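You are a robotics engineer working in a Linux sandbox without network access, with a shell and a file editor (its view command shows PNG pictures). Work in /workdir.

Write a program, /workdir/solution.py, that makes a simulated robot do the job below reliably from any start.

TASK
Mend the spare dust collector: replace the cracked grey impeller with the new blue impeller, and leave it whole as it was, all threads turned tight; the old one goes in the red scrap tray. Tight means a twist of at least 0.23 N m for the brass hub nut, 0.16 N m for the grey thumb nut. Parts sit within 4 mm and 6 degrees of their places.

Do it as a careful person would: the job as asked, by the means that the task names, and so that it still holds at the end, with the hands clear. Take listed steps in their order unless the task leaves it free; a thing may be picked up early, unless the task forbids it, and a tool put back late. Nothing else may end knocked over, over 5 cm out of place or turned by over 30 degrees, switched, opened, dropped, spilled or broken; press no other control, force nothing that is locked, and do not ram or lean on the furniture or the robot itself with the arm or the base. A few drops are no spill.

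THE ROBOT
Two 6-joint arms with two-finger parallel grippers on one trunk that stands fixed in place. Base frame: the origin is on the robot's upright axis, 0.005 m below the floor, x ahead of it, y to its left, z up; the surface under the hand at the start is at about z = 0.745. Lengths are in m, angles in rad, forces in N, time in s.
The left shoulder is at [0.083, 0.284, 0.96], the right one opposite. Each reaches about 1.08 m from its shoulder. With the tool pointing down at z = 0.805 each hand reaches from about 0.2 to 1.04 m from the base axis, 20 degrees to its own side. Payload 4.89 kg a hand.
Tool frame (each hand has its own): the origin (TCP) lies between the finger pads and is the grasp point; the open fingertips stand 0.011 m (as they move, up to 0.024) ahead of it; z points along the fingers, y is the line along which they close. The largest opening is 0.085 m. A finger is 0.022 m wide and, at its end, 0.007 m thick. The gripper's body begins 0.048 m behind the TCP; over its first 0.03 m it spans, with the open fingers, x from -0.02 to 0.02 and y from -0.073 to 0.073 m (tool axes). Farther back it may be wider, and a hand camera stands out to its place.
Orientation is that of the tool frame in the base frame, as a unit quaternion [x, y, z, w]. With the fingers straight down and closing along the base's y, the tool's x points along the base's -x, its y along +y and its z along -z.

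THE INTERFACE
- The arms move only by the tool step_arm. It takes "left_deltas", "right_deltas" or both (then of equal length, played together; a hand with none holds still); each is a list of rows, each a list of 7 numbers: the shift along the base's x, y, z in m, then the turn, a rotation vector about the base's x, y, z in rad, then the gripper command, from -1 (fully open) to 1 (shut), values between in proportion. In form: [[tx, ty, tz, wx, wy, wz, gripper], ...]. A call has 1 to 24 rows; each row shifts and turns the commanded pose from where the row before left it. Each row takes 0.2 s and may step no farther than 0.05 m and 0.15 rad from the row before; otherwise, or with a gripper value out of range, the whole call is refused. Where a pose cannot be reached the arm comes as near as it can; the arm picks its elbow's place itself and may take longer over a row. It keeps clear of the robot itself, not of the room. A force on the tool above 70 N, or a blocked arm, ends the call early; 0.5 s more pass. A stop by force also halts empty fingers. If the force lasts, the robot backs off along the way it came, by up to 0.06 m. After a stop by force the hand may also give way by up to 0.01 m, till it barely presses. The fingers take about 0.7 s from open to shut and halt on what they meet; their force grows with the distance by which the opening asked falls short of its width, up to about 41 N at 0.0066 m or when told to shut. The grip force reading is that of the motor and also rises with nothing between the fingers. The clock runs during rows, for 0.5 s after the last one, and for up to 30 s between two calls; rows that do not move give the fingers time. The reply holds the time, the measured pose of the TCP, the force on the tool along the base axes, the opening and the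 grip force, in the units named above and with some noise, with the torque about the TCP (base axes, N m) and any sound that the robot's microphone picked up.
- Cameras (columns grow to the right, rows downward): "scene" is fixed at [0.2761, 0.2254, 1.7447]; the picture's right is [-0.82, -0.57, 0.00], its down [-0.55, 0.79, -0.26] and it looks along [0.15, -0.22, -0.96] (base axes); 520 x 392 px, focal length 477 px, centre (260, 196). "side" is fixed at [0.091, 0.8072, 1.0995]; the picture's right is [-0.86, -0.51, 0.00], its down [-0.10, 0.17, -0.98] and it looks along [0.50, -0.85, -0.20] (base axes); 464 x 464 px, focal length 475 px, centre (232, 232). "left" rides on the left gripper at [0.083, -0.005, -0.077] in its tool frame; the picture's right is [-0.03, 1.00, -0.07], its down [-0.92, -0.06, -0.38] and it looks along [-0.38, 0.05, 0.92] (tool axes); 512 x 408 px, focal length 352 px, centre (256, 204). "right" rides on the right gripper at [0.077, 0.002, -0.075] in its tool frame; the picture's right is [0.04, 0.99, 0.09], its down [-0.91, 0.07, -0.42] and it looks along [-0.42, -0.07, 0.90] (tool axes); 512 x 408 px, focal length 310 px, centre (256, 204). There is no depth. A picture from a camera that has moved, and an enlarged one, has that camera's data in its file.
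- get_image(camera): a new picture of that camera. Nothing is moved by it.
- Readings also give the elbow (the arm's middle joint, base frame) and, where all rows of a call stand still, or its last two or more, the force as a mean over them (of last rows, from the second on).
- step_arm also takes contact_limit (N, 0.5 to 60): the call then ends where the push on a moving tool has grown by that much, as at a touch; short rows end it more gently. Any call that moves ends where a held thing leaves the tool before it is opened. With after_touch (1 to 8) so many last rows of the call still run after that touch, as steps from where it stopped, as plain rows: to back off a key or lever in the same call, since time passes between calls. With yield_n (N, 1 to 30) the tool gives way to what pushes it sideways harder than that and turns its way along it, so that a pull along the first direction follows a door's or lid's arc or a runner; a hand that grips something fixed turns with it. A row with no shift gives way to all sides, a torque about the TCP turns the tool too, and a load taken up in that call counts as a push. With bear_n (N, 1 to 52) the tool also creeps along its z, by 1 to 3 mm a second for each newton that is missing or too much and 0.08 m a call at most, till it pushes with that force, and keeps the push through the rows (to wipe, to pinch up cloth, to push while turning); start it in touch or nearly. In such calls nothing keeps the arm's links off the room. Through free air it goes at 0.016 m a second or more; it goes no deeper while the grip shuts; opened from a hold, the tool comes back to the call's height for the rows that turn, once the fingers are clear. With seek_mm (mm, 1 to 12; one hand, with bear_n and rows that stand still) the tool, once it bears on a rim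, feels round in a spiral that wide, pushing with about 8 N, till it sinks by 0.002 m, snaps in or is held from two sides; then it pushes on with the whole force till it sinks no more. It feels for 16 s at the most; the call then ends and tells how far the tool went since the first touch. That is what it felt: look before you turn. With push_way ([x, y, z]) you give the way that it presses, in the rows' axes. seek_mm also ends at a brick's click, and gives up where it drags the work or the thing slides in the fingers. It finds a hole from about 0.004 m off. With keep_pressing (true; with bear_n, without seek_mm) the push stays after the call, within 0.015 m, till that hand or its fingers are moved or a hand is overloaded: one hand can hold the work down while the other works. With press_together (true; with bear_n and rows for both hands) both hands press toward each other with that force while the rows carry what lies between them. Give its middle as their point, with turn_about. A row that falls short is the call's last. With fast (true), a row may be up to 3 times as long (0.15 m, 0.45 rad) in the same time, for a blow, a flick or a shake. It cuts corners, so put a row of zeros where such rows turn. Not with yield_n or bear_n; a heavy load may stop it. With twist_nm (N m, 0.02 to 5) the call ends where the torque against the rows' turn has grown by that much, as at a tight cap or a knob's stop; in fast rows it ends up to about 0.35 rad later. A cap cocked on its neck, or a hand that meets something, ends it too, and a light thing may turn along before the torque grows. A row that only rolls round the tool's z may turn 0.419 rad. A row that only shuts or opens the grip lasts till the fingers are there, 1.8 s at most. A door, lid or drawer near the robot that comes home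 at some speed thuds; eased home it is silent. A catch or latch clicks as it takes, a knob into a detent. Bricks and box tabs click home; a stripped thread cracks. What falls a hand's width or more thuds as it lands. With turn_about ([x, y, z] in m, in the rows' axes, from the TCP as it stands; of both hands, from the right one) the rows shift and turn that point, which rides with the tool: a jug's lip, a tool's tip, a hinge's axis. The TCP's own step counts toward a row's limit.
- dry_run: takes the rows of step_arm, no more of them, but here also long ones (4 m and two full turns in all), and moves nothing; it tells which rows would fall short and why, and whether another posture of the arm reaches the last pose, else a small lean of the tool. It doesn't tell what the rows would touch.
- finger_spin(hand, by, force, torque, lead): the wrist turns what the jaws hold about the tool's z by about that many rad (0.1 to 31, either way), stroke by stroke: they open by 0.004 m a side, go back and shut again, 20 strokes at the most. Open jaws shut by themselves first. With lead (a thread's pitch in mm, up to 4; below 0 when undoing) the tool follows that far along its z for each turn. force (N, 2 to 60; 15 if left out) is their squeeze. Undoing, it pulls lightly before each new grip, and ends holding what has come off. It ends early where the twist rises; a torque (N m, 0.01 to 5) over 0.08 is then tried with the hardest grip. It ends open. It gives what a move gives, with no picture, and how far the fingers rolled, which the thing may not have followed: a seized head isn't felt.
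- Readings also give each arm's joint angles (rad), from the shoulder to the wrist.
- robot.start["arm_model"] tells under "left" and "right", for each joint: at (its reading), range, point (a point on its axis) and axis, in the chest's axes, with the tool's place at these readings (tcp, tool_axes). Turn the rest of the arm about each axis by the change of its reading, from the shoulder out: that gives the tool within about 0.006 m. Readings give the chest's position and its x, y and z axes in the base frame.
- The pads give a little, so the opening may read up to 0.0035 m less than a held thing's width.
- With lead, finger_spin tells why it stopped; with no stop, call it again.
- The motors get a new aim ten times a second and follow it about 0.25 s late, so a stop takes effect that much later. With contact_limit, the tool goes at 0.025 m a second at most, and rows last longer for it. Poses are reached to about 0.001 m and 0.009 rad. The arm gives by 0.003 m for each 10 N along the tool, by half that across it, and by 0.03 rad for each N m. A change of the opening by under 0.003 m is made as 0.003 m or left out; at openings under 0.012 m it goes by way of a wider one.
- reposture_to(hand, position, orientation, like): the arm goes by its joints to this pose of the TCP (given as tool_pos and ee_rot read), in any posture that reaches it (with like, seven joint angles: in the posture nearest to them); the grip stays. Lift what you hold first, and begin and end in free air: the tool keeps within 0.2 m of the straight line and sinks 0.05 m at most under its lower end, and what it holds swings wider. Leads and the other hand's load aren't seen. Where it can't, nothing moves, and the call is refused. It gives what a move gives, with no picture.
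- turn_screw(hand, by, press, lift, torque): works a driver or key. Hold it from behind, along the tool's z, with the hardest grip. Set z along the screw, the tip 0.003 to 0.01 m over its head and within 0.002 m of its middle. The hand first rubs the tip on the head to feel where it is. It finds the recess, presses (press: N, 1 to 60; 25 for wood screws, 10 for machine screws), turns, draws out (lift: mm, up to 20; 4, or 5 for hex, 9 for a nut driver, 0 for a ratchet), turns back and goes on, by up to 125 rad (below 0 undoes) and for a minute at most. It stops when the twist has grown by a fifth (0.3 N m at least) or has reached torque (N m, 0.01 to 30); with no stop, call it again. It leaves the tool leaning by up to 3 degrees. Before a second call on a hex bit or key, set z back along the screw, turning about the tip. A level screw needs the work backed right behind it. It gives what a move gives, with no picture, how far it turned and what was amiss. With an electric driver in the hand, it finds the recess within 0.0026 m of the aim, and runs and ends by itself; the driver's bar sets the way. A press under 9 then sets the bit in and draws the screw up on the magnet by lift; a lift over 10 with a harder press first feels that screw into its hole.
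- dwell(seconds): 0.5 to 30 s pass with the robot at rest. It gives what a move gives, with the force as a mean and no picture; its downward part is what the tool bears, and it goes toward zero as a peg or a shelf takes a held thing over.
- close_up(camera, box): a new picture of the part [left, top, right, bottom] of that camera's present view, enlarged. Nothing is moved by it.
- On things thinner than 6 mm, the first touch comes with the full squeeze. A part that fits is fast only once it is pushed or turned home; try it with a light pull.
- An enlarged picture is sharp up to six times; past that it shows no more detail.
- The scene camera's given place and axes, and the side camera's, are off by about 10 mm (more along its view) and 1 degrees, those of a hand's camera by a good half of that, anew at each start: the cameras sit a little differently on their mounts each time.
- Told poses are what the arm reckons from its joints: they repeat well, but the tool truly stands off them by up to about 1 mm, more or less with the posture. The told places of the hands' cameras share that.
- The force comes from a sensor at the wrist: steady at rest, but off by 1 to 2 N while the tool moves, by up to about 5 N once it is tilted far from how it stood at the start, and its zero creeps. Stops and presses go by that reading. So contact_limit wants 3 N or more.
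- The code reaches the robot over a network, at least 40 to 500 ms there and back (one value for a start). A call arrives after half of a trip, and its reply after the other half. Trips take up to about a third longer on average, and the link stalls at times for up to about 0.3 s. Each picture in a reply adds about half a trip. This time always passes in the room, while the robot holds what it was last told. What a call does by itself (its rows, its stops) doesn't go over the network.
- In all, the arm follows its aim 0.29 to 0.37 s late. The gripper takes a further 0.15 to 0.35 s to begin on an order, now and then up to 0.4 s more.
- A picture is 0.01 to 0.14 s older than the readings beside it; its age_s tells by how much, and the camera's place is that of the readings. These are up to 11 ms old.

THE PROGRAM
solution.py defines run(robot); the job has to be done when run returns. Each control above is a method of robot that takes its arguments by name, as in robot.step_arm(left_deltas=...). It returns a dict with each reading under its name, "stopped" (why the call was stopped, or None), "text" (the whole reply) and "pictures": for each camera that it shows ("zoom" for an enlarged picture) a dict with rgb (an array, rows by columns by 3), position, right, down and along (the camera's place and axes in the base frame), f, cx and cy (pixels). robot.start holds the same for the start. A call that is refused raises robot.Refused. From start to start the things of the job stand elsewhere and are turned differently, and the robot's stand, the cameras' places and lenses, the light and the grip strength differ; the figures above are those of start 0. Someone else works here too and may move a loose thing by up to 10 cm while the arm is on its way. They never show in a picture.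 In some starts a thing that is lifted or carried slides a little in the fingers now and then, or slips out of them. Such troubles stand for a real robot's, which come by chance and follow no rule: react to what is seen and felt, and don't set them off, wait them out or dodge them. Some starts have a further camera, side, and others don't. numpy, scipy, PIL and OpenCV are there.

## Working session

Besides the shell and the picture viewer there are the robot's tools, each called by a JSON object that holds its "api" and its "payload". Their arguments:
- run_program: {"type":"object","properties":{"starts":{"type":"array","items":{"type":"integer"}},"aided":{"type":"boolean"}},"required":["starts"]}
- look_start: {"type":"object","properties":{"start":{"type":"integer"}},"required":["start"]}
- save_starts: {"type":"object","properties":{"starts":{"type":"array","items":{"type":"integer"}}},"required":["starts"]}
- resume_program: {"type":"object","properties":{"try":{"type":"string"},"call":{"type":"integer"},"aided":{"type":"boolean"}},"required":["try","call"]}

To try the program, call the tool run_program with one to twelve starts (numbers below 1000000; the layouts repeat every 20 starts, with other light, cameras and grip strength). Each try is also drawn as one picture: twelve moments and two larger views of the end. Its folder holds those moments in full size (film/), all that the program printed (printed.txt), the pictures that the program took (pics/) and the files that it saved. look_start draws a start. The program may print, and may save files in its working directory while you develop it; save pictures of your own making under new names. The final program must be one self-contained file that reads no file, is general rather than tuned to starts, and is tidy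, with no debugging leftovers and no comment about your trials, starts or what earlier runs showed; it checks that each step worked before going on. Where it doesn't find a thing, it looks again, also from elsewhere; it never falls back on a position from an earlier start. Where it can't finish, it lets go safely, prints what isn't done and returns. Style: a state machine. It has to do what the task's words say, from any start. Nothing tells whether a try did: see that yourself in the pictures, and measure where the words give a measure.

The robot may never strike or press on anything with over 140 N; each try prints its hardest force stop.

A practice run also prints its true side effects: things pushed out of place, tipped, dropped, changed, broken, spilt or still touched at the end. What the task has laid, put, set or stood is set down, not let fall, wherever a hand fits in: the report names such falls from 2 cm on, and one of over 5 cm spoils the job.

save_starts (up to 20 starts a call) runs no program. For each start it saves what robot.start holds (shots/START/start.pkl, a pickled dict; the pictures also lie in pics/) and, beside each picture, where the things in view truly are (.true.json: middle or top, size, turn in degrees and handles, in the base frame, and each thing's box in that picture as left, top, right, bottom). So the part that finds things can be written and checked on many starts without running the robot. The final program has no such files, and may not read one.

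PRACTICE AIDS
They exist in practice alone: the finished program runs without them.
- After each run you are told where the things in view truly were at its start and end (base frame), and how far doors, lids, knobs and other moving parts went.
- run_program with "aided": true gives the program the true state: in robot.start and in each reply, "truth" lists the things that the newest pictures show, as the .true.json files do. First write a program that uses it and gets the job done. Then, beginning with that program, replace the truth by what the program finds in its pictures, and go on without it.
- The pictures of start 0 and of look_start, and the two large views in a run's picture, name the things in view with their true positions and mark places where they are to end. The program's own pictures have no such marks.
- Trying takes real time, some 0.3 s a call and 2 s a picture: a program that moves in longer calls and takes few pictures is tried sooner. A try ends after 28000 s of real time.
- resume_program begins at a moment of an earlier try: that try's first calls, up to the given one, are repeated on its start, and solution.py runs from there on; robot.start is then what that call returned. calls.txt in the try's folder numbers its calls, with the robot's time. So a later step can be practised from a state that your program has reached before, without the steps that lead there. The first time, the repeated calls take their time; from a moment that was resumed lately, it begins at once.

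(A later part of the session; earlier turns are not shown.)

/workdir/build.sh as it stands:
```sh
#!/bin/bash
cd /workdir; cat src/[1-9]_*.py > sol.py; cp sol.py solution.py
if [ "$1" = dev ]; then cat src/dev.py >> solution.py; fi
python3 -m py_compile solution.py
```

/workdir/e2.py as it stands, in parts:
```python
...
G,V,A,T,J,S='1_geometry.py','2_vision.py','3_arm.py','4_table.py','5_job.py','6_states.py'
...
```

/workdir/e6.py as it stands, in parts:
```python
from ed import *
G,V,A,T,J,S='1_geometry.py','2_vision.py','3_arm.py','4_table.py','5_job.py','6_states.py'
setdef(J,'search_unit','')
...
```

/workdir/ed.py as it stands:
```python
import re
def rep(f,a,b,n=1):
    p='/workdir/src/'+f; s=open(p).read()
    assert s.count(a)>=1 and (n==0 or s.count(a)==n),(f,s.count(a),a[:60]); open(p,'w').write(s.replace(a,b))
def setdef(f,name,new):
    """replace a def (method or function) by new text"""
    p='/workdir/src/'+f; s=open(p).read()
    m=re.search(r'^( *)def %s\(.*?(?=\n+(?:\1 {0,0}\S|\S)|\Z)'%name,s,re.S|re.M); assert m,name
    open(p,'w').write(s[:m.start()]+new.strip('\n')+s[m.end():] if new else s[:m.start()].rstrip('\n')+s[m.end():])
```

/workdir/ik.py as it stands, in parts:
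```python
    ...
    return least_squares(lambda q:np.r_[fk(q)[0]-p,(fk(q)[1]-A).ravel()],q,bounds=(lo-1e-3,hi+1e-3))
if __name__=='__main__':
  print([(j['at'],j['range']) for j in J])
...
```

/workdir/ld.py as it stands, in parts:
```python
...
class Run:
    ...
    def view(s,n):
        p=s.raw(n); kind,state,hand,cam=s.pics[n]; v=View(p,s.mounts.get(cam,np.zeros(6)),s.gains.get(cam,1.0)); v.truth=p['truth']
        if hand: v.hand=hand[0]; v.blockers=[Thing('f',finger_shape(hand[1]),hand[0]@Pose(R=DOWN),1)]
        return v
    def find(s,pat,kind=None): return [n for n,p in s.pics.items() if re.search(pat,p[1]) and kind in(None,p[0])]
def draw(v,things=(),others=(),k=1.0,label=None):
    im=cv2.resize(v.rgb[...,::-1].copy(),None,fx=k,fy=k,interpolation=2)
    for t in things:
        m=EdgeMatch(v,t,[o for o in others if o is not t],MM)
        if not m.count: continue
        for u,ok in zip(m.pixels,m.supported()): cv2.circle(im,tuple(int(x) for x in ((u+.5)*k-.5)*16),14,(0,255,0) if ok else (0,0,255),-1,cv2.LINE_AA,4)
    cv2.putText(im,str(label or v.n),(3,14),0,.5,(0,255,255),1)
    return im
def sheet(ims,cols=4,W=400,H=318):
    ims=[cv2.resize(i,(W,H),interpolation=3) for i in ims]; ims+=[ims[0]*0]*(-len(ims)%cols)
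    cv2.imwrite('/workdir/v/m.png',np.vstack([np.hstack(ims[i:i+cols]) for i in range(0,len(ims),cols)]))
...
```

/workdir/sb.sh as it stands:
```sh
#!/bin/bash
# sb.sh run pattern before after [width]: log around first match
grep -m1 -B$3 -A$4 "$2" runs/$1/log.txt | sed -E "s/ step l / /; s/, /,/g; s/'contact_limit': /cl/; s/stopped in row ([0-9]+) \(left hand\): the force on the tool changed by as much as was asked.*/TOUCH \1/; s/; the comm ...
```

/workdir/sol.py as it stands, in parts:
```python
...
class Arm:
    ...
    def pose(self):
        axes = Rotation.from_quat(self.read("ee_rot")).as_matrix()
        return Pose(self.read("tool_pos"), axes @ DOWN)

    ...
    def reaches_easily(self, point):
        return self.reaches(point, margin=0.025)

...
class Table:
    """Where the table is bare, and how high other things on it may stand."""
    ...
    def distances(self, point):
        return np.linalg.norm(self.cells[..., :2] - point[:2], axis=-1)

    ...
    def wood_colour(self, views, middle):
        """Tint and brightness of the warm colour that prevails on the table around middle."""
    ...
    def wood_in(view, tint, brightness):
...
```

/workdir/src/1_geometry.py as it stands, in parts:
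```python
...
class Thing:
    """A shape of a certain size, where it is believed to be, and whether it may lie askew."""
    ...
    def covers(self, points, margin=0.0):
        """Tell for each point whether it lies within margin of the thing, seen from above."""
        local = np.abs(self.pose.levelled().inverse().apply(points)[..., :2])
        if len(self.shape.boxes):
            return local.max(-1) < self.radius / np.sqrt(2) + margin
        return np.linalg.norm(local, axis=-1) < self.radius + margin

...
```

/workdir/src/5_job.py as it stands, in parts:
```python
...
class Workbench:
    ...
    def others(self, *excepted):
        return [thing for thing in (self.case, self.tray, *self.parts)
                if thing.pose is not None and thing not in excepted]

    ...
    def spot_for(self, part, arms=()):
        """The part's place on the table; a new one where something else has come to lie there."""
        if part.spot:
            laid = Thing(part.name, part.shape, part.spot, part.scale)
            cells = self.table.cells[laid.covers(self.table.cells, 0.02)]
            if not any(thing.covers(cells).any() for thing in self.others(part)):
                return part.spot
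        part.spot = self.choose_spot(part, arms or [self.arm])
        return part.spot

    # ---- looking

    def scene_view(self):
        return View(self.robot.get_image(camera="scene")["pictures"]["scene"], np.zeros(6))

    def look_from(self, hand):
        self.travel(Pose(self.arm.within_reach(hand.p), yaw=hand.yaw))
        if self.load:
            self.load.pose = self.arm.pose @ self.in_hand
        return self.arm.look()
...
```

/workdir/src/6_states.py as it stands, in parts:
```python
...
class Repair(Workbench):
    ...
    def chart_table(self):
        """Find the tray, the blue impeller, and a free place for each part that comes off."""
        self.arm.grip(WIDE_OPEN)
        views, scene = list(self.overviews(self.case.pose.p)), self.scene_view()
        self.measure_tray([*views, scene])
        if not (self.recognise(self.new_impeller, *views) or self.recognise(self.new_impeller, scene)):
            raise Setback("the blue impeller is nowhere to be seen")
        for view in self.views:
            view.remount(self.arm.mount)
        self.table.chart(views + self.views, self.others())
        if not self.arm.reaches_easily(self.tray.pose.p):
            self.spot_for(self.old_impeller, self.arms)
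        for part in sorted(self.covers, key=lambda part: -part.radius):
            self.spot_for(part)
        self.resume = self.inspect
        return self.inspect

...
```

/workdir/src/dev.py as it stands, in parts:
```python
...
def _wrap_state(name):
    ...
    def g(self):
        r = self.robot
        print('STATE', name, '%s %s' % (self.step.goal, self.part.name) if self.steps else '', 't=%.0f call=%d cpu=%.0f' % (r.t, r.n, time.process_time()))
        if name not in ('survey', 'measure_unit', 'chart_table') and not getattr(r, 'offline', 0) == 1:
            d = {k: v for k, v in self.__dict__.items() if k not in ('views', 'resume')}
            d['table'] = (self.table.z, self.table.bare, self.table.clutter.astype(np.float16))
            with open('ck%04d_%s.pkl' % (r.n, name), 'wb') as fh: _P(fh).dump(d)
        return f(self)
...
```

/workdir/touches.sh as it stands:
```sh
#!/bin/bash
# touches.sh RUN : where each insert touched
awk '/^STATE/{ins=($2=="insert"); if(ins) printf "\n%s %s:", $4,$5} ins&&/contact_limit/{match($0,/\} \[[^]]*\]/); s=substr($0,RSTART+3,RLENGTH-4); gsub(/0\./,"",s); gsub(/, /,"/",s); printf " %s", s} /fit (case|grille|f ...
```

{"api": "run_program", "payload": {"starts": [85,88,90,91,92,93,94,95,96,97,98,99], "aided": true}}

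```text
start 85: the program ran to its end; ended at 1286 s after 731 calls; force stops 0; side effects: hand gel tipped; hand gel was pushed out of place; picture: runs/014_start85/film.png
truly, at the start (base frame, m): spare dust collector case middle [0.437, 0.123, 0.786], turned -66.0 degrees; blue impeller middle [0.347, -0.1, 0.742], turned 5.0 degrees; fan guard middle [0.437, 0.123, 0.806], turned -66.0 degrees; pleated filter cassette middle [0.437, 0.123, 0.818], turned -66.0 degrees; padded grille middle [0.437, 0.123, 0.829], turned -66.0 degrees; grey thumb nut middle [0.406, 0.193, 0.837], turned -66.0 degrees; grey thumb nut middle [0.468, 0.052, 0.837], turned -66.0 degrees; red scrap tray top [0.497, -0.24, 0.735], turned 91.0 degrees; hand gel pump bottle middle [0.473, 0.473, 0.833], turned -1.0 degrees; leaflet middle [0.699, 0.132, 0.874], turned -88.0 degrees; dusting brush middle [0.744, -0.309, 0.791], turned -13.0 degrees; red scrap tray middle [0.497, -0.24, 0.747], turned -89.0 degrees
truly, at the end (base frame, m): spare dust collector case middle [0.436, 0.123, 0.786], turned -66.0 degrees; blue impeller middle [0.439, 0.123, 0.765], turned 5.0 degrees; fan guard middle [0.437, 0.124, 0.806], turned -66.0 degrees; pleated filter cassette middle [0.437, 0.124, 0.818], turned -66.0 degrees; padded grille middle [0.437, 0.123, 0.829], turned -67.0 degrees; grey thumb nut middle [0.406, 0.194, 0.837], turned -94.0 degrees; grey thumb nut middle [0.467, 0.052, 0.837], turned -73.0 degrees; cracked grey impeller middle [0.5, -0.245, 0.746], turned -54.0 degrees; red scrap tray top [0.497, -0.24, 0.735], turned 91.0 degrees; hand gel pump bottle middle [0.468, 0.609, 0.766], turned 1.0 degrees
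Setback: the filter did not come to rest where it should
Setback: the hub nut slipped out of the fingers
Setback: the grille is no longer where it was
The dust collector is mended.

start 88: the program ran to its end; ended at 1365 s after 719 calls; force stops 0; side effects: none; picture: runs/014_start88/film.png
truly, at the start (base frame, m): spare dust collector case middle [0.474, 0.152, 0.793], turned -87.0 degrees; blue impeller middle [0.5, -0.027, 0.75], turned 104.0 degrees; fan guard middle [0.474, 0.152, 0.814], turned -87.0 degrees; pleated filter cassette middle [0.474, 0.152, 0.825], turned -87.0 degrees; padded grille middle [0.474, 0.152, 0.837], turned -87.0 degrees; grey thumb nut middle [0.471, 0.229, 0.844], turned -87.0 degrees; grey thumb nut middle [0.478, 0.076, 0.844], turned -87.0 degrees; red scrap tray top [0.481, -0.298, 0.743], turned 112.0 degrees; small spray bottle middle [0.553, 0.43, 0.851], turned -94.0 degrees; leaflet middle [0.787, -0.084, 0.872], turned -84.0 degrees; hand gel pump bottle middle [0.698, 0.293, 0.841], turned -117.0 degrees; red scrap tray middle [0.481, -0.298, 0.753], turned -68.0 degrees
truly, at the end (base frame, m): spare dust collector case middle [0.472, 0.152, 0.793], turned -88.0 degrees; blue impeller middle [0.474, 0.154, 0.773], turned 56.0 degrees; fan guard middle [0.472, 0.152, 0.814], turned -88.0 degrees; pleated filter cassette middle [0.472, 0.153, 0.825], turned -88.0 degrees; padded grille middle [0.471, 0.153, 0.837], turned -88.0 degrees; grey thumb nut middle [0.469, 0.228, 0.844], turned 124.0 degrees; grey thumb nut middle [0.474, 0.075, 0.844], turned 142.0 degrees; cracked grey impeller middle [0.478, -0.3, 0.754], turned -123.0 degrees; red scrap tray top [0.481, -0.298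, 0.743], turned 112.0 degrees; small spray bottle middle [0.553, 0.43, 0.851], turned -94.0 degrees
The dust collector is mended.

start 90: the program ran to its end; ended at 1304 s after 677 calls; force stops 0; side effects: none; picture: runs/014_start90/film.png
truly, at the start (base frame, m): spare dust collector case middle [0.517, 0.214, 0.802], turned -143.0 degrees; blue impeller middle [0.348, -0.059, 0.76], turned -166.0 degrees; fan guard middle [0.517, 0.214, 0.822], turned -143.0 degrees; pleated filter cassette middle [0.517, 0.214, 0.833], turned -143.0 degrees; padded grille middle [0.517, 0.214, 0.844], turned -143.0 degrees; grey thumb nut middle [0.576, 0.259, 0.851], turned -143.0 degrees; grey thumb nut middle [0.457, 0.169, 0.851], turned -143.0 degrees; red scrap tray top [0.56, -0.147, 0.754], turned 43.0 degrees; hand gel pump bottle middle [0.553, 0.475, 0.852], turned -97.0 degrees; red scrap tray middle [0.56, -0.147, 0.765], turned -137.0 degrees; leaflet middle [0.758, 0.181, 0.882], turned -95.0 degrees; bag of cotton pads middle [0.632, 0.622, 0.849], turned -102.0 degrees; dusting brush middle [0.74, 0.528, 0.81], turned 141.0 degrees
truly, at the end (base frame, m): spare dust collector case middle [0.517, 0.215, 0.802], turned -143.0 degrees; blue impeller middle [0.515, 0.217, 0.783], turned 145.0 degrees; fan guard middle [0.518, 0.214, 0.822], turned -143.0 degrees; pleated filter cassette middle [0.517, 0.215, 0.833], turned -143.0 degrees; padded grille middle [0.518, 0.215, 0.844], turned -143.0 degrees; grey thumb nut middle [0.576, 0.259, 0.851], turned 102.0 degrees; grey thumb nut middle [0.458, 0.17, 0.851], turned 141.0 degrees; cracked grey impeller middle [0.558, -0.15, 0.764], turned -101.0 degrees; red scrap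 tray top [0.56, -0.147, 0.754], turned 43.0 degrees; hand gel pump bottle middle [0.553, 0.475, 0.852], turned -97.0 degrees
The dust collector is mended.

start 91: the program ran to its end; ended at 1447 s after 667 calls; force stops 0; side effects: none; picture: runs/014_start91/film.png
truly, at the start (base frame, m): spare dust collector case middle [0.459, 0.318, 0.799], turned -35.0 degrees; blue impeller middle [0.41, 0.052, 0.755], turned -50.0 degrees; fan guard middle [0.459, 0.318, 0.82], turned -35.0 degrees; pleated filter cassette middle [0.459, 0.318, 0.831], turned -35.0 degrees; padded grille middle [0.459, 0.318, 0.843], turned -35.0 degrees; grey thumb nut middle [0.396, 0.363, 0.85], turned -35.0 degrees; grey thumb nut middle [0.523, 0.273, 0.85], turned -35.0 degrees; red scrap tray top [0.506, -0.146, 0.747], turned 119.0 degrees; small spray bottle middle [0.471, 0.629, 0.856], turned 58.0 degrees; leaflet middle [0.724, 0.006, 0.867], turned -88.0 degrees; red scrap tray middle [0.506, -0.146, 0.758], turned -61.0 degrees
truly, at the end (base frame, m): spare dust collector case middle [0.459, 0.319, 0.799], turned -35.0 degrees; blue impeller middle [0.462, 0.318, 0.778], turned -36.0 degrees; fan guard middle [0.46, 0.32, 0.82], turned -35.0 degrees; pleated filter cassette middle [0.46, 0.32, 0.831], turned -35.0 degrees; padded grille middle [0.461, 0.319, 0.843], turned -35.0 degrees; grey thumb nut middle [0.396, 0.364, 0.85], turned -61.0 degrees; grey thumb nut middle [0.523, 0.274, 0.85], turned 16.0 degrees; cracked grey impeller middle [0.509, -0.147, 0.758], turned -44.0 degrees; red scrap tray top [0.506, -0.146, 0.747], turned 119.0 degrees; small spray bottle middle [0.471, 0.629, 0.856], turned 58.0 degrees
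The dust collector is mended.

start 92: the program ran to its end; ended at 1200 s after 654 calls; force stops 0; side effects: none; picture: runs/014_start92/film.png
truly, at the start (base frame, m): spare dust collector case middle [0.538, 0.224, 0.795], turned -90.0 degrees; blue impeller middle [0.424, 0.043, 0.753], turned 107.0 degrees; fan guard middle [0.538, 0.224, 0.815], turned -90.0 degrees; pleated filter cassette middle [0.538, 0.224, 0.825], turned -90.0 degrees; padded grille middle [0.538, 0.224, 0.836], turned -90.0 degrees; grey thumb nut middle [0.538, 0.297, 0.843], turned -90.0 degrees; grey thumb nut middle [0.537, 0.15, 0.843], turned -90.0 degrees; red scrap tray top [0.387, -0.156, 0.747], turned 94.0 degrees; polish remover bottle middle [0.701, 0.512, 0.811], turned 164.0 degrees; leaflet middle [0.805, 0.111, 0.87], turned -103.0 degrees; red scrap tray middle [0.387, -0.156, 0.758], turned -86.0 degrees
truly, at the end (base frame, m): spare dust collector case middle [0.536, 0.223, 0.795], turned -91.0 degrees; blue impeller middle [0.534, 0.225, 0.776], turned 125.0 degrees; fan guard middle [0.536, 0.222, 0.815], turned -91.0 degrees; pleated filter cassette middle [0.536, 0.222, 0.825], turned -91.0 degrees; padded grille middle [0.536, 0.223, 0.836], turned -90.0 degrees; grey thumb nut middle [0.537, 0.296, 0.843], turned -50.0 degrees; grey thumb nut middle [0.535, 0.15, 0.843], turned -55.0 degrees; cracked grey impeller middle [0.388, -0.16, 0.757], turned -69.0 degrees; red scrap tray top [0.387, -0.156, 0.747], turned 94.0 degrees
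The dust collector is mended.

start 93: the program ran to its end; ended at 1261 s after 725 calls; force stops 0; side effects: none; picture: runs/014_start93/film.png
truly, at the start (base frame, m): spare dust collector case middle [0.546, 0.069, 0.802], turned -70.0 degrees; blue impeller middle [0.366, 0.079, 0.758], turned -170.0 degrees; fan guard middle [0.546, 0.069, 0.823], turned -70.0 degrees; pleated filter cassette middle [0.546, 0.069, 0.834], turned -70.0 degrees; padded grille middle [0.546, 0.069, 0.846], turned -70.0 degrees; grey thumb nut middle [0.52, 0.141, 0.853], turned -70.0 degrees; grey thumb nut middle [0.572, -0.004, 0.853], turned -70.0 degrees; red scrap tray top [0.493, -0.142, 0.751], turned 99.0 degrees; polish remover bottle middle [0.581, 0.276, 0.816], turned -72.0 degrees; leaflet middle [0.795, 0.136, 0.88], turned -83.0 degrees; red scrap tray middle [0.493, -0.142, 0.762], turned -81.0 degrees
truly, at the end (base frame, m): spare dust collector case middle [0.545, 0.069, 0.802], turned -71.0 degrees; blue impeller middle [0.542, 0.071, 0.782], turned 145.0 degrees; fan guard middle [0.545, 0.069, 0.823], turned -71.0 degrees; pleated filter cassette middle [0.545, 0.068, 0.834], turned -71.0 degrees; padded grille middle [0.545, 0.069, 0.846], turned -71.0 degrees; grey thumb nut middle [0.519, 0.141, 0.853], turned 167.0 degrees; grey thumb nut middle [0.57, -0.004, 0.853], turned -179.0 degrees; cracked grey impeller middle [0.493, -0.144, 0.762], turned -62.0 degrees; red scrap tray top [0.493, -0.142, 0.751], turned 99.0 degrees
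Setback: the left arm was stopped: stopped in row 2 (left hand): the held thing left the tool; the commanded p
Setback: the left arm was stopped: stopped in row 5 (left hand): the held thing left the tool; the commanded p
The dust collector is mended.

start 94: the program ran to its end; ended at 1191 s after 679 calls; force stops 0; side effects: none; picture: runs/014_start94/film.png
truly, at the start (base frame, m): spare dust collector case middle [0.547, 0.186, 0.791], turned -108.0 degrees; blue impeller middle [0.421, 0.019, 0.75], turned 178.0 degrees; fan guard middle [0.547, 0.186, 0.81], turned -108.0 degrees; pleated filter cassette middle [0.547, 0.186, 0.821], turned -108.0 degrees; padded grille middle [0.547, 0.186, 0.832], turned -108.0 degrees; grey thumb nut middle [0.57, 0.255, 0.839], turned -108.0 degrees; grey thumb nut middle [0.524, 0.118, 0.839], turned -108.0 degrees; red scrap tray top [0.471, -0.161, 0.743], turned 61.0 degrees; red scrap tray middle [0.471, -0.161, 0.753], turned -119.0 degrees; polish remover bottle middle [0.722, -0.375, 0.808], turned -122.0 degrees
truly, at the end (base frame, m): spare dust collector case middle [0.545, 0.186, 0.791], turned -109.0 degrees; blue impeller middle [0.542, 0.186, 0.772], turned 178.0 degrees; fan guard middle [0.546, 0.187, 0.81], turned -109.0 degrees; pleated filter cassette middle [0.544, 0.187, 0.821], turned -109.0 degrees; padded grille middle [0.544, 0.186, 0.832], turned -109.0 degrees; grey thumb nut middle [0.568, 0.254, 0.839], turned 73.0 degrees; grey thumb nut middle [0.521, 0.118, 0.839], turned 91.0 degrees; cracked grey impeller middle [0.471, -0.163, 0.753], turned -83.0 degrees; red scrap tray top [0.471, -0.161, 0.743], turned 61.0 degrees
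The dust collector is mended.

start 95: the program ran to its end; ended at 137 s after 69 calls; force stops 0; side effects: none; picture: runs/014_start95/film.png
truly, at the start (base frame, m): spare dust collector case middle [0.833, 0.166, 0.791], turned -158.0 degrees; blue impeller middle [0.745, -0.154, 0.747], turned 53.0 degrees; fan guard middle [0.833, 0.166, 0.812], turned -158.0 degrees; pleated filter cassette middle [0.833, 0.166, 0.823], turned -158.0 degrees; padded grille middle [0.833, 0.166, 0.834], turned -158.0 degrees; grey thumb nut middle [0.904, 0.196, 0.842], turned -158.0 degrees; grey thumb nut middle [0.762, 0.137, 0.842], turned -158.0 degrees; red scrap tray top [0.903, -0.158, 0.741], turned 90.0 degrees
truly, at the end (base frame, m): spare dust collector case middle [0.833, 0.166, 0.791], turned -158.0 degrees; blue impeller middle [0.745, -0.154, 0.747], turned 53.0 degrees; fan guard middle [0.833, 0.166, 0.812], turned -158.0 degrees; pleated filter cassette middle [0.833, 0.166, 0.823], turned -158.0 degrees; padded grille middle [0.833, 0.166, 0.834], turned -158.0 degrees; grey thumb nut middle [0.904, 0.196, 0.842], turned -158.0 degrees; grey thumb nut middle [0.762, 0.137, 0.842], turned -158.0 degrees; red scrap tray top [0.903, -0.158, 0.741], turned 90.0 degrees
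Giving up: there is no room on the table for the filter

start 96: the program ran to its end; ended at 1212 s after 682 calls; force stops 0; side effects: none; picture: runs/014_start96/film.png
truly, at the start (base frame, m): spare dust collector case middle [0.542, 0.013, 0.792], turned -82.0 degrees; blue impeller middle [0.358, -0.132, 0.748], turned -111.0 degrees; fan guard middle [0.542, 0.013, 0.813], turned -82.0 degrees; pleated filter cassette middle [0.542, 0.013, 0.824], turned -82.0 degrees; padded grille middle [0.542, 0.013, 0.836], turned -82.0 degrees; grey thumb nut middle [0.531, 0.09, 0.843], turned -82.0 degrees; grey thumb nut middle [0.552, -0.064, 0.843], turned -82.0 degrees; red scrap tray top [0.551, -0.28, 0.741], turned 97.0 degrees; leaflet middle [0.797, -0.138, 0.88], turned -89.0 degrees; red scrap tray middle [0.551, -0.28, 0.751], turned -83.0 degrees; bag of cotton pads middle [0.707, -0.549, 0.837], turned 69.0 degrees; bag of cotton pads middle [0.843, 0.284, 0.837], turned -85.0 degrees
truly, at the end (base frame, m): spare dust collector case middle [0.542, 0.013, 0.792], turned -83.0 degrees; blue impeller middle [0.542, 0.01, 0.772], turned -83.0 degrees; fan guard middle [0.541, 0.013, 0.813], turned -83.0 degrees; pleated filter cassette middle [0.54, 0.014, 0.824], turned -82.0 degrees; padded grille middle [0.541, 0.013, 0.836], turned -83.0 degrees; grey thumb nut middle [0.532, 0.09, 0.843], turned -167.0 degrees; grey thumb nut middle [0.551, -0.064, 0.843], turned -152.0 degrees; cracked grey impeller middle [0.551, -0.283, 0.752], turned -65.0 degrees; red scrap tray top [0.551, -0.28, 0.741], turned 97.0 degrees
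Setback: the grille is no longer where it was
The dust collector is mended.

start 97: the program ran to its end; ended at 1523 s after 703 calls; force stops 0; side effects: none; picture: runs/014_start97/film.png
truly, at the start (base frame, m): spare dust collector case middle [0.476, 0.141, 0.786], turned -62.0 degrees; blue impeller middle [0.408, -0.091, 0.742], turned -137.0 degrees; fan guard middle [0.476, 0.141, 0.807], turned -62.0 degrees; pleated filter cassette middle [0.476, 0.141, 0.818], turned -62.0 degrees; padded grille middle [0.476, 0.141, 0.83], turned -62.0 degrees; grey thumb nut middle [0.44, 0.209, 0.837], turned -62.0 degrees; grey thumb nut middle [0.512, 0.073, 0.837], turned -62.0 degrees; red scrap tray top [0.665, -0.184, 0.735], turned 86.0 degrees; bag of cotton pads middle [0.505, 0.495, 0.831], turned 50.0 degrees; leaflet middle [0.744, 0.19, 0.865], turned -81.0 degrees; red scrap tray middle [0.665, -0.184, 0.745], turned -94.0 degrees
truly, at the end (base frame, m): spare dust collector case middle [0.473, 0.143, 0.786], turned -62.0 degrees; blue impeller middle [0.471, 0.141, 0.766], turned -134.0 degrees; fan guard middle [0.473, 0.144, 0.807], turned -62.0 degrees; pleated filter cassette middle [0.474, 0.144, 0.818], turned -62.0 degrees; padded grille middle [0.474, 0.144, 0.83], turned -62.0 degrees; grey thumb nut middle [0.438, 0.211, 0.837], turned 8.0 degrees; grey thumb nut middle [0.509, 0.075, 0.837], turned -21.0 degrees; cracked grey impeller middle [0.667, -0.187, 0.746], turned -58.0 degrees; red scrap tray top [0.665, -0.184, 0.735], turned 86.0 degrees; bag of cotton pads middle [0.505, 0.495, 0.831], turned 50.0 degrees
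Setback: the unit cannot be made out
The dust collector is mended.

start 98: the program ran to its end; ended at 1450 s after 690 calls; force stops 0; side effects: none; picture: runs/014_start98/film.png
truly, at the start (base frame, m): spare dust collector case middle [0.423, 0.149, 0.788], turned -59.0 degrees; blue impeller middle [0.382, -0.114, 0.744], turned 84.0 degrees; fan guard middle [0.423, 0.149, 0.809], turned -59.0 degrees; pleated filter cassette middle [0.423, 0.149, 0.82], turned -59.0 degrees; padded grille middle [0.423, 0.149, 0.832], turned -59.0 degrees; grey thumb nut middle [0.383, 0.214, 0.839], turned -59.0 degrees; grey thumb nut middle [0.463, 0.083, 0.839], turned -59.0 degrees; red scrap tray top [0.57, -0.147, 0.737], turned 107.0 degrees; dusting brush middle [0.565, 0.3, 0.794], turned 57.0 degrees; red scrap tray middle [0.57, -0.147, 0.748], turned -73.0 degrees
truly, at the end (base frame, m): spare dust collector case middle [0.423, 0.15, 0.788], turned -61.0 degrees; blue impeller middle [0.424, 0.153, 0.768], turned 83.0 degrees; fan guard middle [0.424, 0.151, 0.809], turned -61.0 degrees; pleated filter cassette middle [0.424, 0.151, 0.82], turned -61.0 degrees; padded grille middle [0.424, 0.15, 0.832], turned -61.0 degrees; grey thumb nut middle [0.386, 0.218, 0.839], turned 12.0 degrees; grey thumb nut middle [0.461, 0.083, 0.839], turned 4.0 degrees; cracked grey impeller middle [0.57, -0.149, 0.748], turned -56.0 degrees; red scrap tray top [0.57, -0.147, 0.737], turned 107.0 degrees
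Setback: the fingers did not close on the second thumb nut
The dust collector is mended.

start 99: the program ran to its end; ended at 1366 s after 746 calls; force stops 0; side effects: none; picture: runs/014_start99/film.png
truly, at the start (base frame, m): spare dust collector case middle [0.466, 0.298, 0.801], turned -93.0 degrees; blue impeller middle [0.328, -0.006, 0.757], turned 37.0 degrees; fan guard middle [0.466, 0.298, 0.822], turned -93.0 degrees; pleated filter cassette middle [0.466, 0.298, 0.833], turned -93.0 degrees; padded grille middle [0.466, 0.298, 0.845], turned -93.0 degrees; grey thumb nut middle [0.47, 0.376, 0.852], turned -93.0 degrees; grey thumb nut middle [0.461, 0.221, 0.852], turned -93.0 degrees; red scrap tray top [0.531, -0.086, 0.75], turned 100.0 degrees; red scrap tray middle [0.531, -0.086, 0.76], turned -80.0 degrees; hand gel pump bottle middle [0.747, -0.226, 0.848], turned 81.0 degrees; leaflet middle [0.729, 0.342, 0.888], turned -86.0 degrees
truly, at the end (base frame, m): spare dust collector case middle [0.465, 0.298, 0.801], turned -94.0 degrees; blue impeller middle [0.467, 0.3, 0.78], turned 50.0 degrees; fan guard middle [0.465, 0.297, 0.822], turned -94.0 degrees; pleated filter cassette middle [0.465, 0.296, 0.833], turned -94.0 degrees; padded grille middle [0.466, 0.297, 0.845], turned -94.0 degrees; grey thumb nut middle [0.47, 0.375, 0.852], turned -140.0 degrees; grey thumb nut middle [0.459, 0.22, 0.852], turned -117.0 degrees; cracked grey impeller middle [0.533, -0.089, 0.761], turned -63.0 degrees; red scrap tray top [0.531, -0.086, 0.75], turned 100.0 degrees
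Setback: the fingers did not close on the grille
The dust collector is mended.
```

```bash
cd /workdir && cp solution.py v/solution_014.py
for d in runs/014_*; do echo -n "${d:14}: "; ./touches.sh ${d:5} | awk 'NF>2{printf "%s%d ", substr($1,1,3), NF-2}'; echo; grep ^TIGHT $d/log.txt | sed -E 's/TIGHT (.).* nut (.)[a-z]+/   \1\2/' | tr '\n' ';'; echo; done; ./sb.sh 014_start85 "Setback: the filter did not" 8 14 150 | grep -v "fit "; cat tmap.py
```

```text
85: blu3 hub2 fan3 fil2 gri9 sec3 fir2 
   hT 34 44 47 45 39;   sT 16 22 26 32 28 41 36;   fT 18 21 26 24 34 28 19;
88: blu2 hub2 fan2 fil3 gri4 sec2 fir2 
   hT 21 33 40 37 39 45;   sT 11 13 20 25 25 34 35;   fT 7 17 24 30 36 41;
90: blu2 hub2 fan3 fil2 gri2 sec3 fir3 
   hT 13 28 36 44 52 56;   sT -7 10 15 11 8 18 12 22 31 36 30;   fT 10 14 15 15 12 15 27 32 36 38;
91: blu2 hub2 fan3 fil2 gri2 sec3 fir3 
   hT 24 25 25 25 34 42 48 47;   sT 14 19 25 23 30 31;   fT 14 17 28 37 36;
92: blu2 hub2 fan2 fil2 gri2 sec2 fir2 
   hT 28 28 45 56 64;   sT 7 8 11 22 22 27 38 39;   fT 3 16 23 25 32 38 43;
93: blu2 hub2 fan2 fil2 gri2 sec2 fir2 
   hT 13 13 41 51 61 61;   sT 11 4 21 25 31 31 28 49;   fT 2 11 20 35 41 51 44;
94: blu3 hub2 fan2 fil2 gri3 sec3 fir2 
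   hT 20 23 36 40 43 47;   sT 11 11 16 19 27 28 28 37;   fT 11 16 11 21 27 27 28 35;
95: 

96: blu2 hub2 fan2 fil2 gri2 sec2 fir3 
   hT 30 33 45 44 37;   sT 15 18 13 23 28 28 36 46 50;   fT 23 28 21 31 32 41 54;
97: blu2 hub2 fan2 fil2 gri2 sec3 fir3 
   hT 27 21 27 46 51 70;   sT 12 9 17 16 22 27 32 14 44 48;   fT 4 19 24 27 37 18;
98: blu2 hub2 fan3 fil2 gri2 sec3 fir3 
   hT 30 35 13 57 46 71;   sT 18 8 11 22 31 39 46 51;   fT 10 16 3 30 37 19 38 51 47;
99: blu2 hub2 fan2 fil2 gri3 sec6 fir3 
   hT 15 9 30 47 56 67;   sT 4 10 7 17 23 28 30 31;   fT 9 -8 10 9 15 34 40 28;
 #208 407 n4 d[0.0,0.0,-13.5] w0.00 {cl3.0} [0.4388,0.1222,0.8424] y23.7 t0.4 F [-0.1,0.3,1.3] T [-0.05,-0.01,0.03] g 0.0148 0.1 
 #209 408 n1 d[0.0,0.0,0.0] w0.00 [0.4387,0.1222,0.8424] y23.7 t0.4 F [-0.3,-0.4,1.0] T [0.02,-0.04,0.03] g 0.0101 61.8 
 #210 410 n3 d[0.0,0.0,10.2] w0.00 {cl7} [0.4384,0.1224,0.8523] y23.7 t0.4 F [0.3,-0.5,-0.2] T [0.06,0.04,0.02] g 0.0101 62.0 
STATE lay_down take off filter t=410 call=210 cpu=39
 #211 411 n3 d[0.0,0.0,107.3] w0.00 [0.4387,0.1223,0.9601] y23.7 t0.4 F [0.4,0.2,0.5] T [-0.01,0.07,0.01] g 0.0101 62.0 
 #212 414 n11 d[-37.4,469.0,0.0] w0.00 [0.4006,0.5914,0.9599] y23.5 t0.7 F [0.6,0.0,0.9] T [0.02,0.07,0.02] g 0.0101 61.4 
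 #213 420 n24 d[0.0,0.0,-118.8] w0.00 {cl5} [0.4014,0.5914,0.8418] y23.5 t0.7 F [0.0,-0.5,0.9] T [0.06,0.01,0.04] g 0.0101 61.3 
 #214 421 n13 d[0.0,0.0,-64.3] w0.00 {cl5} [0.4015,0.591,0.8343] y23.5 t0.7 F [0.1,0.1,0.6] T [-0.01,0.02,0.04] g 0.0101 61.5 TOUCH 4
Setback: the filter did not come to rest where it should
STATE recover take off filter t=421 call=214 cpu=39
 #215 424 n11 d[-0.1,0.5,40.0] w-0.00 {cl6} [0.4011,0.591,0.8744] y23.5 t0.7 F [0.5,-0.5,-0.2] T [0.08,0.08,0.02] g 0.0101 61.6 
STATE lay_down take off filter t=424 call=215 cpu=39
 #216 426 n5 d[0.0,0.0,205.0] w0.00 [0.4011,0.5906,1.0792] y23.5 t0.7 F [1.0,-0.1,-0.3] T [0.01,0.16,0.01] g 0.0101 61.9 
 #217 430 n19 d[269.6,-800.4,0.0] w0.00 [0.6592,-0.1769,1.0788] y24.1 t0.4 F [0.0,-0.4,1.2] T [0.07,-0.01,0.03] g 0.0101 61.6 left hand out of reach,a
 #218 436 n24 d[0.0,0.0,-119.3] w-0.00 {cl5} [0.6593,-0.1767,0.959] y24.1 t0.4 F [0.3,-0.5,1.2] T [0.06,0.04,0.03] g 0.0101 62.0 
 #219 441 n24 d[0.0,0.0,-119.3] w0.00 {cl5} [0.6593,-0.1769,0.8388] y24.1 t0.4 F [-0.1,0.1,0.9] T [-0.01,-0.02,0.04] g 0.0101 61.8 
 #220 445 n13 d[0.0,0.0,-64.6] w-0.00 {cl5} [0.6594,-0.1769,0.7742] y24.1 t0.4 F [-0.1,0.0,0.9] T [0.0,-0.01,0.02] g 0.0101 61.7 
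 #221 447 n13 d[0.0,0.0,-24.0] w-0.00 {cl3.0} [0.6591,-0.1765,0.7652] y24.1 t0.3 F [0.4,0.0,3.0] T [0.12,0.14,-0.03] g 0.0101 61.7 TOUCH 8
 #222 448 n1 d[0.0,0.0,0.0] w0.00 [0.659,-0.1765,0.7652] y24.1 t0.7 F [0.0,-0.2,0.9] T [0.03,-0.02,0.02] g 0.0144 0.1 
STATE inspect take off filter t=448 call=222 cpu=40
 #223 450 n6 d[0.0,0.0,261.0] w0.00 [0.659,-0.1768,1.0258] y24.1 t0.5 F [0.4,0.0,0.4] T [0.0,0.06,0.02] g 0.0144 0.1 
 #224 451 n2 d[0.0,0.0,0.0] w-0.66 [0.6595,-0.1772,1.0257] y-13.9 t0.4 F [0.3,0.0,0.9] T [0.01,0.03,0.03] g 0.0144 0.2 
 #225 454 n9 d[-221.3,298.1,84.9] w0.24 [0.4372,0.1214,1.1108] y-0.3 t0.5 F [-0.2,-0.2,0.3] T [0.02,0.01,0.01] g 0.0144 0.0 
from ld import *
ims=[]
for d in sys.argv[2:]:
    r=Run(d); st=int(d.split('start')[1])%20
    c=tr.one(st,'case'); vs=[r.view(n) for n in r.find('chart','left')]+[r.view(n) for n in r.find('measure','left')]
    if r.cks: job=r.job(0); things=job.others(); z=job.table.z
    else: job=None; z=[t for v in vs for t in v.truth if 'case' in t['name']][0]['foot_top_z'][0] if vs[0].truth else .742; things=[Thing('c',CASE,Pose([*c['centre'][:2],z],yaw=np.radians(c['yaw'])))]
    T=Table(z); T.chart(vs,things)
    if sys.argv[1]=='v':
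      for v in vs[:5]:
        im=draw(v); im[T.wood_in(v,things[0].pose.p)]//=np.array([1,1,3],np.uint8); ims.append(im)
    im=np.dstack([T.clutter/.3*255]*3).astype(np.uint8); im[T.bare]=(0,130,0)
    for t in things: im[t.covers(T.cells)]=(0,0,255)
    if job:
        job.table=T
        for p in job.parts: p.spot=None
        for p in sorted(job.covers,key=lambda p:-p.radius):
            try: p.spot=job.choose_spot(p,job.case.pose.p,[job.arm])
            except Hopeless as e: print(d,e); continue
            im[Thing('',p.shape,p.spot,p.scale).covers(T.cells)]=(255,150,0)
    ims.append(cv2.resize(im[::-1,::-1],None,fx=3,fy=3,interpolation=0))
sheet(ims,6 if sys.argv[1]=='v' else 4,330 if sys.argv[1]=='v' else 400,250 if sys.argv[1]=='v' else 280)
```

```bash
cd /workdir && cat > tmap.py <<'E'
from ld import *
ims=[]
def chart(r):
    vs=[r.view(n) for n in r.find('chart','left')]+[r.view(n) for n in r.find('measure','left')]
    job=r.job(0); T=Table(job.table.z); T.chart(vs,job.others()); job.table=T
    return job,T,vs
def picture(r,job,T,vs,label):
    im=np.dstack([T.clutter/.3*255]*3).astype(np.uint8); im[T.bare]=(0,130,0)
    for t in job.others(): im[t.covers(T.cells)]=(0,0,255)
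    for p in job.parts:
        if p.spot: im[Thing('',p.shape,p.spot,p.scale).covers(T.cells)]=(255,150,0)
    for t in {t['name']+str(t['centre']):t for v in vs for t in v.truth or [] if 'centre' in t}.values():
        if not any(k in t['name'] for k in ('case','nut','grille','filter','guard','impeller','tray')): im[T.distances(np.array(t['centre']))<.016]=(255,0,255)
    im=cv2.resize(im[::-1,::-1],None,fx=3,fy=3,interpolation=0); cv2.putText(im,label,(3,20),0,.7,(0,0,255),2)
    return im
if __name__=='__main__':
  for d in sys.argv[2:]:
    r=Run(d); job,T,vs=chart(r)
    if sys.argv[1]=='v':
      col=T.wood_colour(vs,job.case.pose.p)
      for v in vs[:7]:
        im=draw(v); im[T.wood_in(v,*col)]//=np.array([1,1,3],np.uint8); ims.append(im)
    for p in job.parts: p.spot=None
    try: job.plan_spots()
    except Hopeless as e: print(d,e)
    ims.append(picture(r,job,T,vs,d[4:]))
  sheet(ims,4,400,280)
E
python3 - <<'E'
from ed import *
rep('6_states.py','''        if not self.arm.reaches_easily(self.tray.pose.p):
            self.spot_for(self.old_impeller, self.arms)
        for part in sorted(self.covers, key=lambda part: -part.radius):
            self.spot_for(part)
''','''        self.plan_spots()
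''')
rep('5_job.py','''    # ---- looking
''','''    def plan_spots(self):
        if not self.arm.reaches_easily(self.tray.pose.p):
            self.spot_for(self.old_impeller, self.arms)
        for part in sorted(self.covers, key=lambda part: -part.radius):
            self.spot_for(part)

    # ---- looking
''')
rep('dev.py',"if name not in ('survey', 'measure_unit', 'chart_table') and","if name not in ('survey', 'measure_unit', 'chart_table') and self.case.pose is not None and")
E
./build.sh dev; ls runs/014_start95 | head -20; python3 tmap.py v 014_start85 014_start95
```

```text
calls.txt
ck0067_give_up.pkl
ck0067_retreat.pkl
film
film.png
log.txt
p0005.pkl
p0011.pkl
p0014.pkl
p0018.pkl
p0023.pkl
p0028.pkl
p0033.pkl
p0044.pkl
p0047.pkl
p0051.pkl
p0055.pkl
p0059.pkl
p0063.pkl
p0064.pkl
014_start95 there is no room on the table for the filter
```

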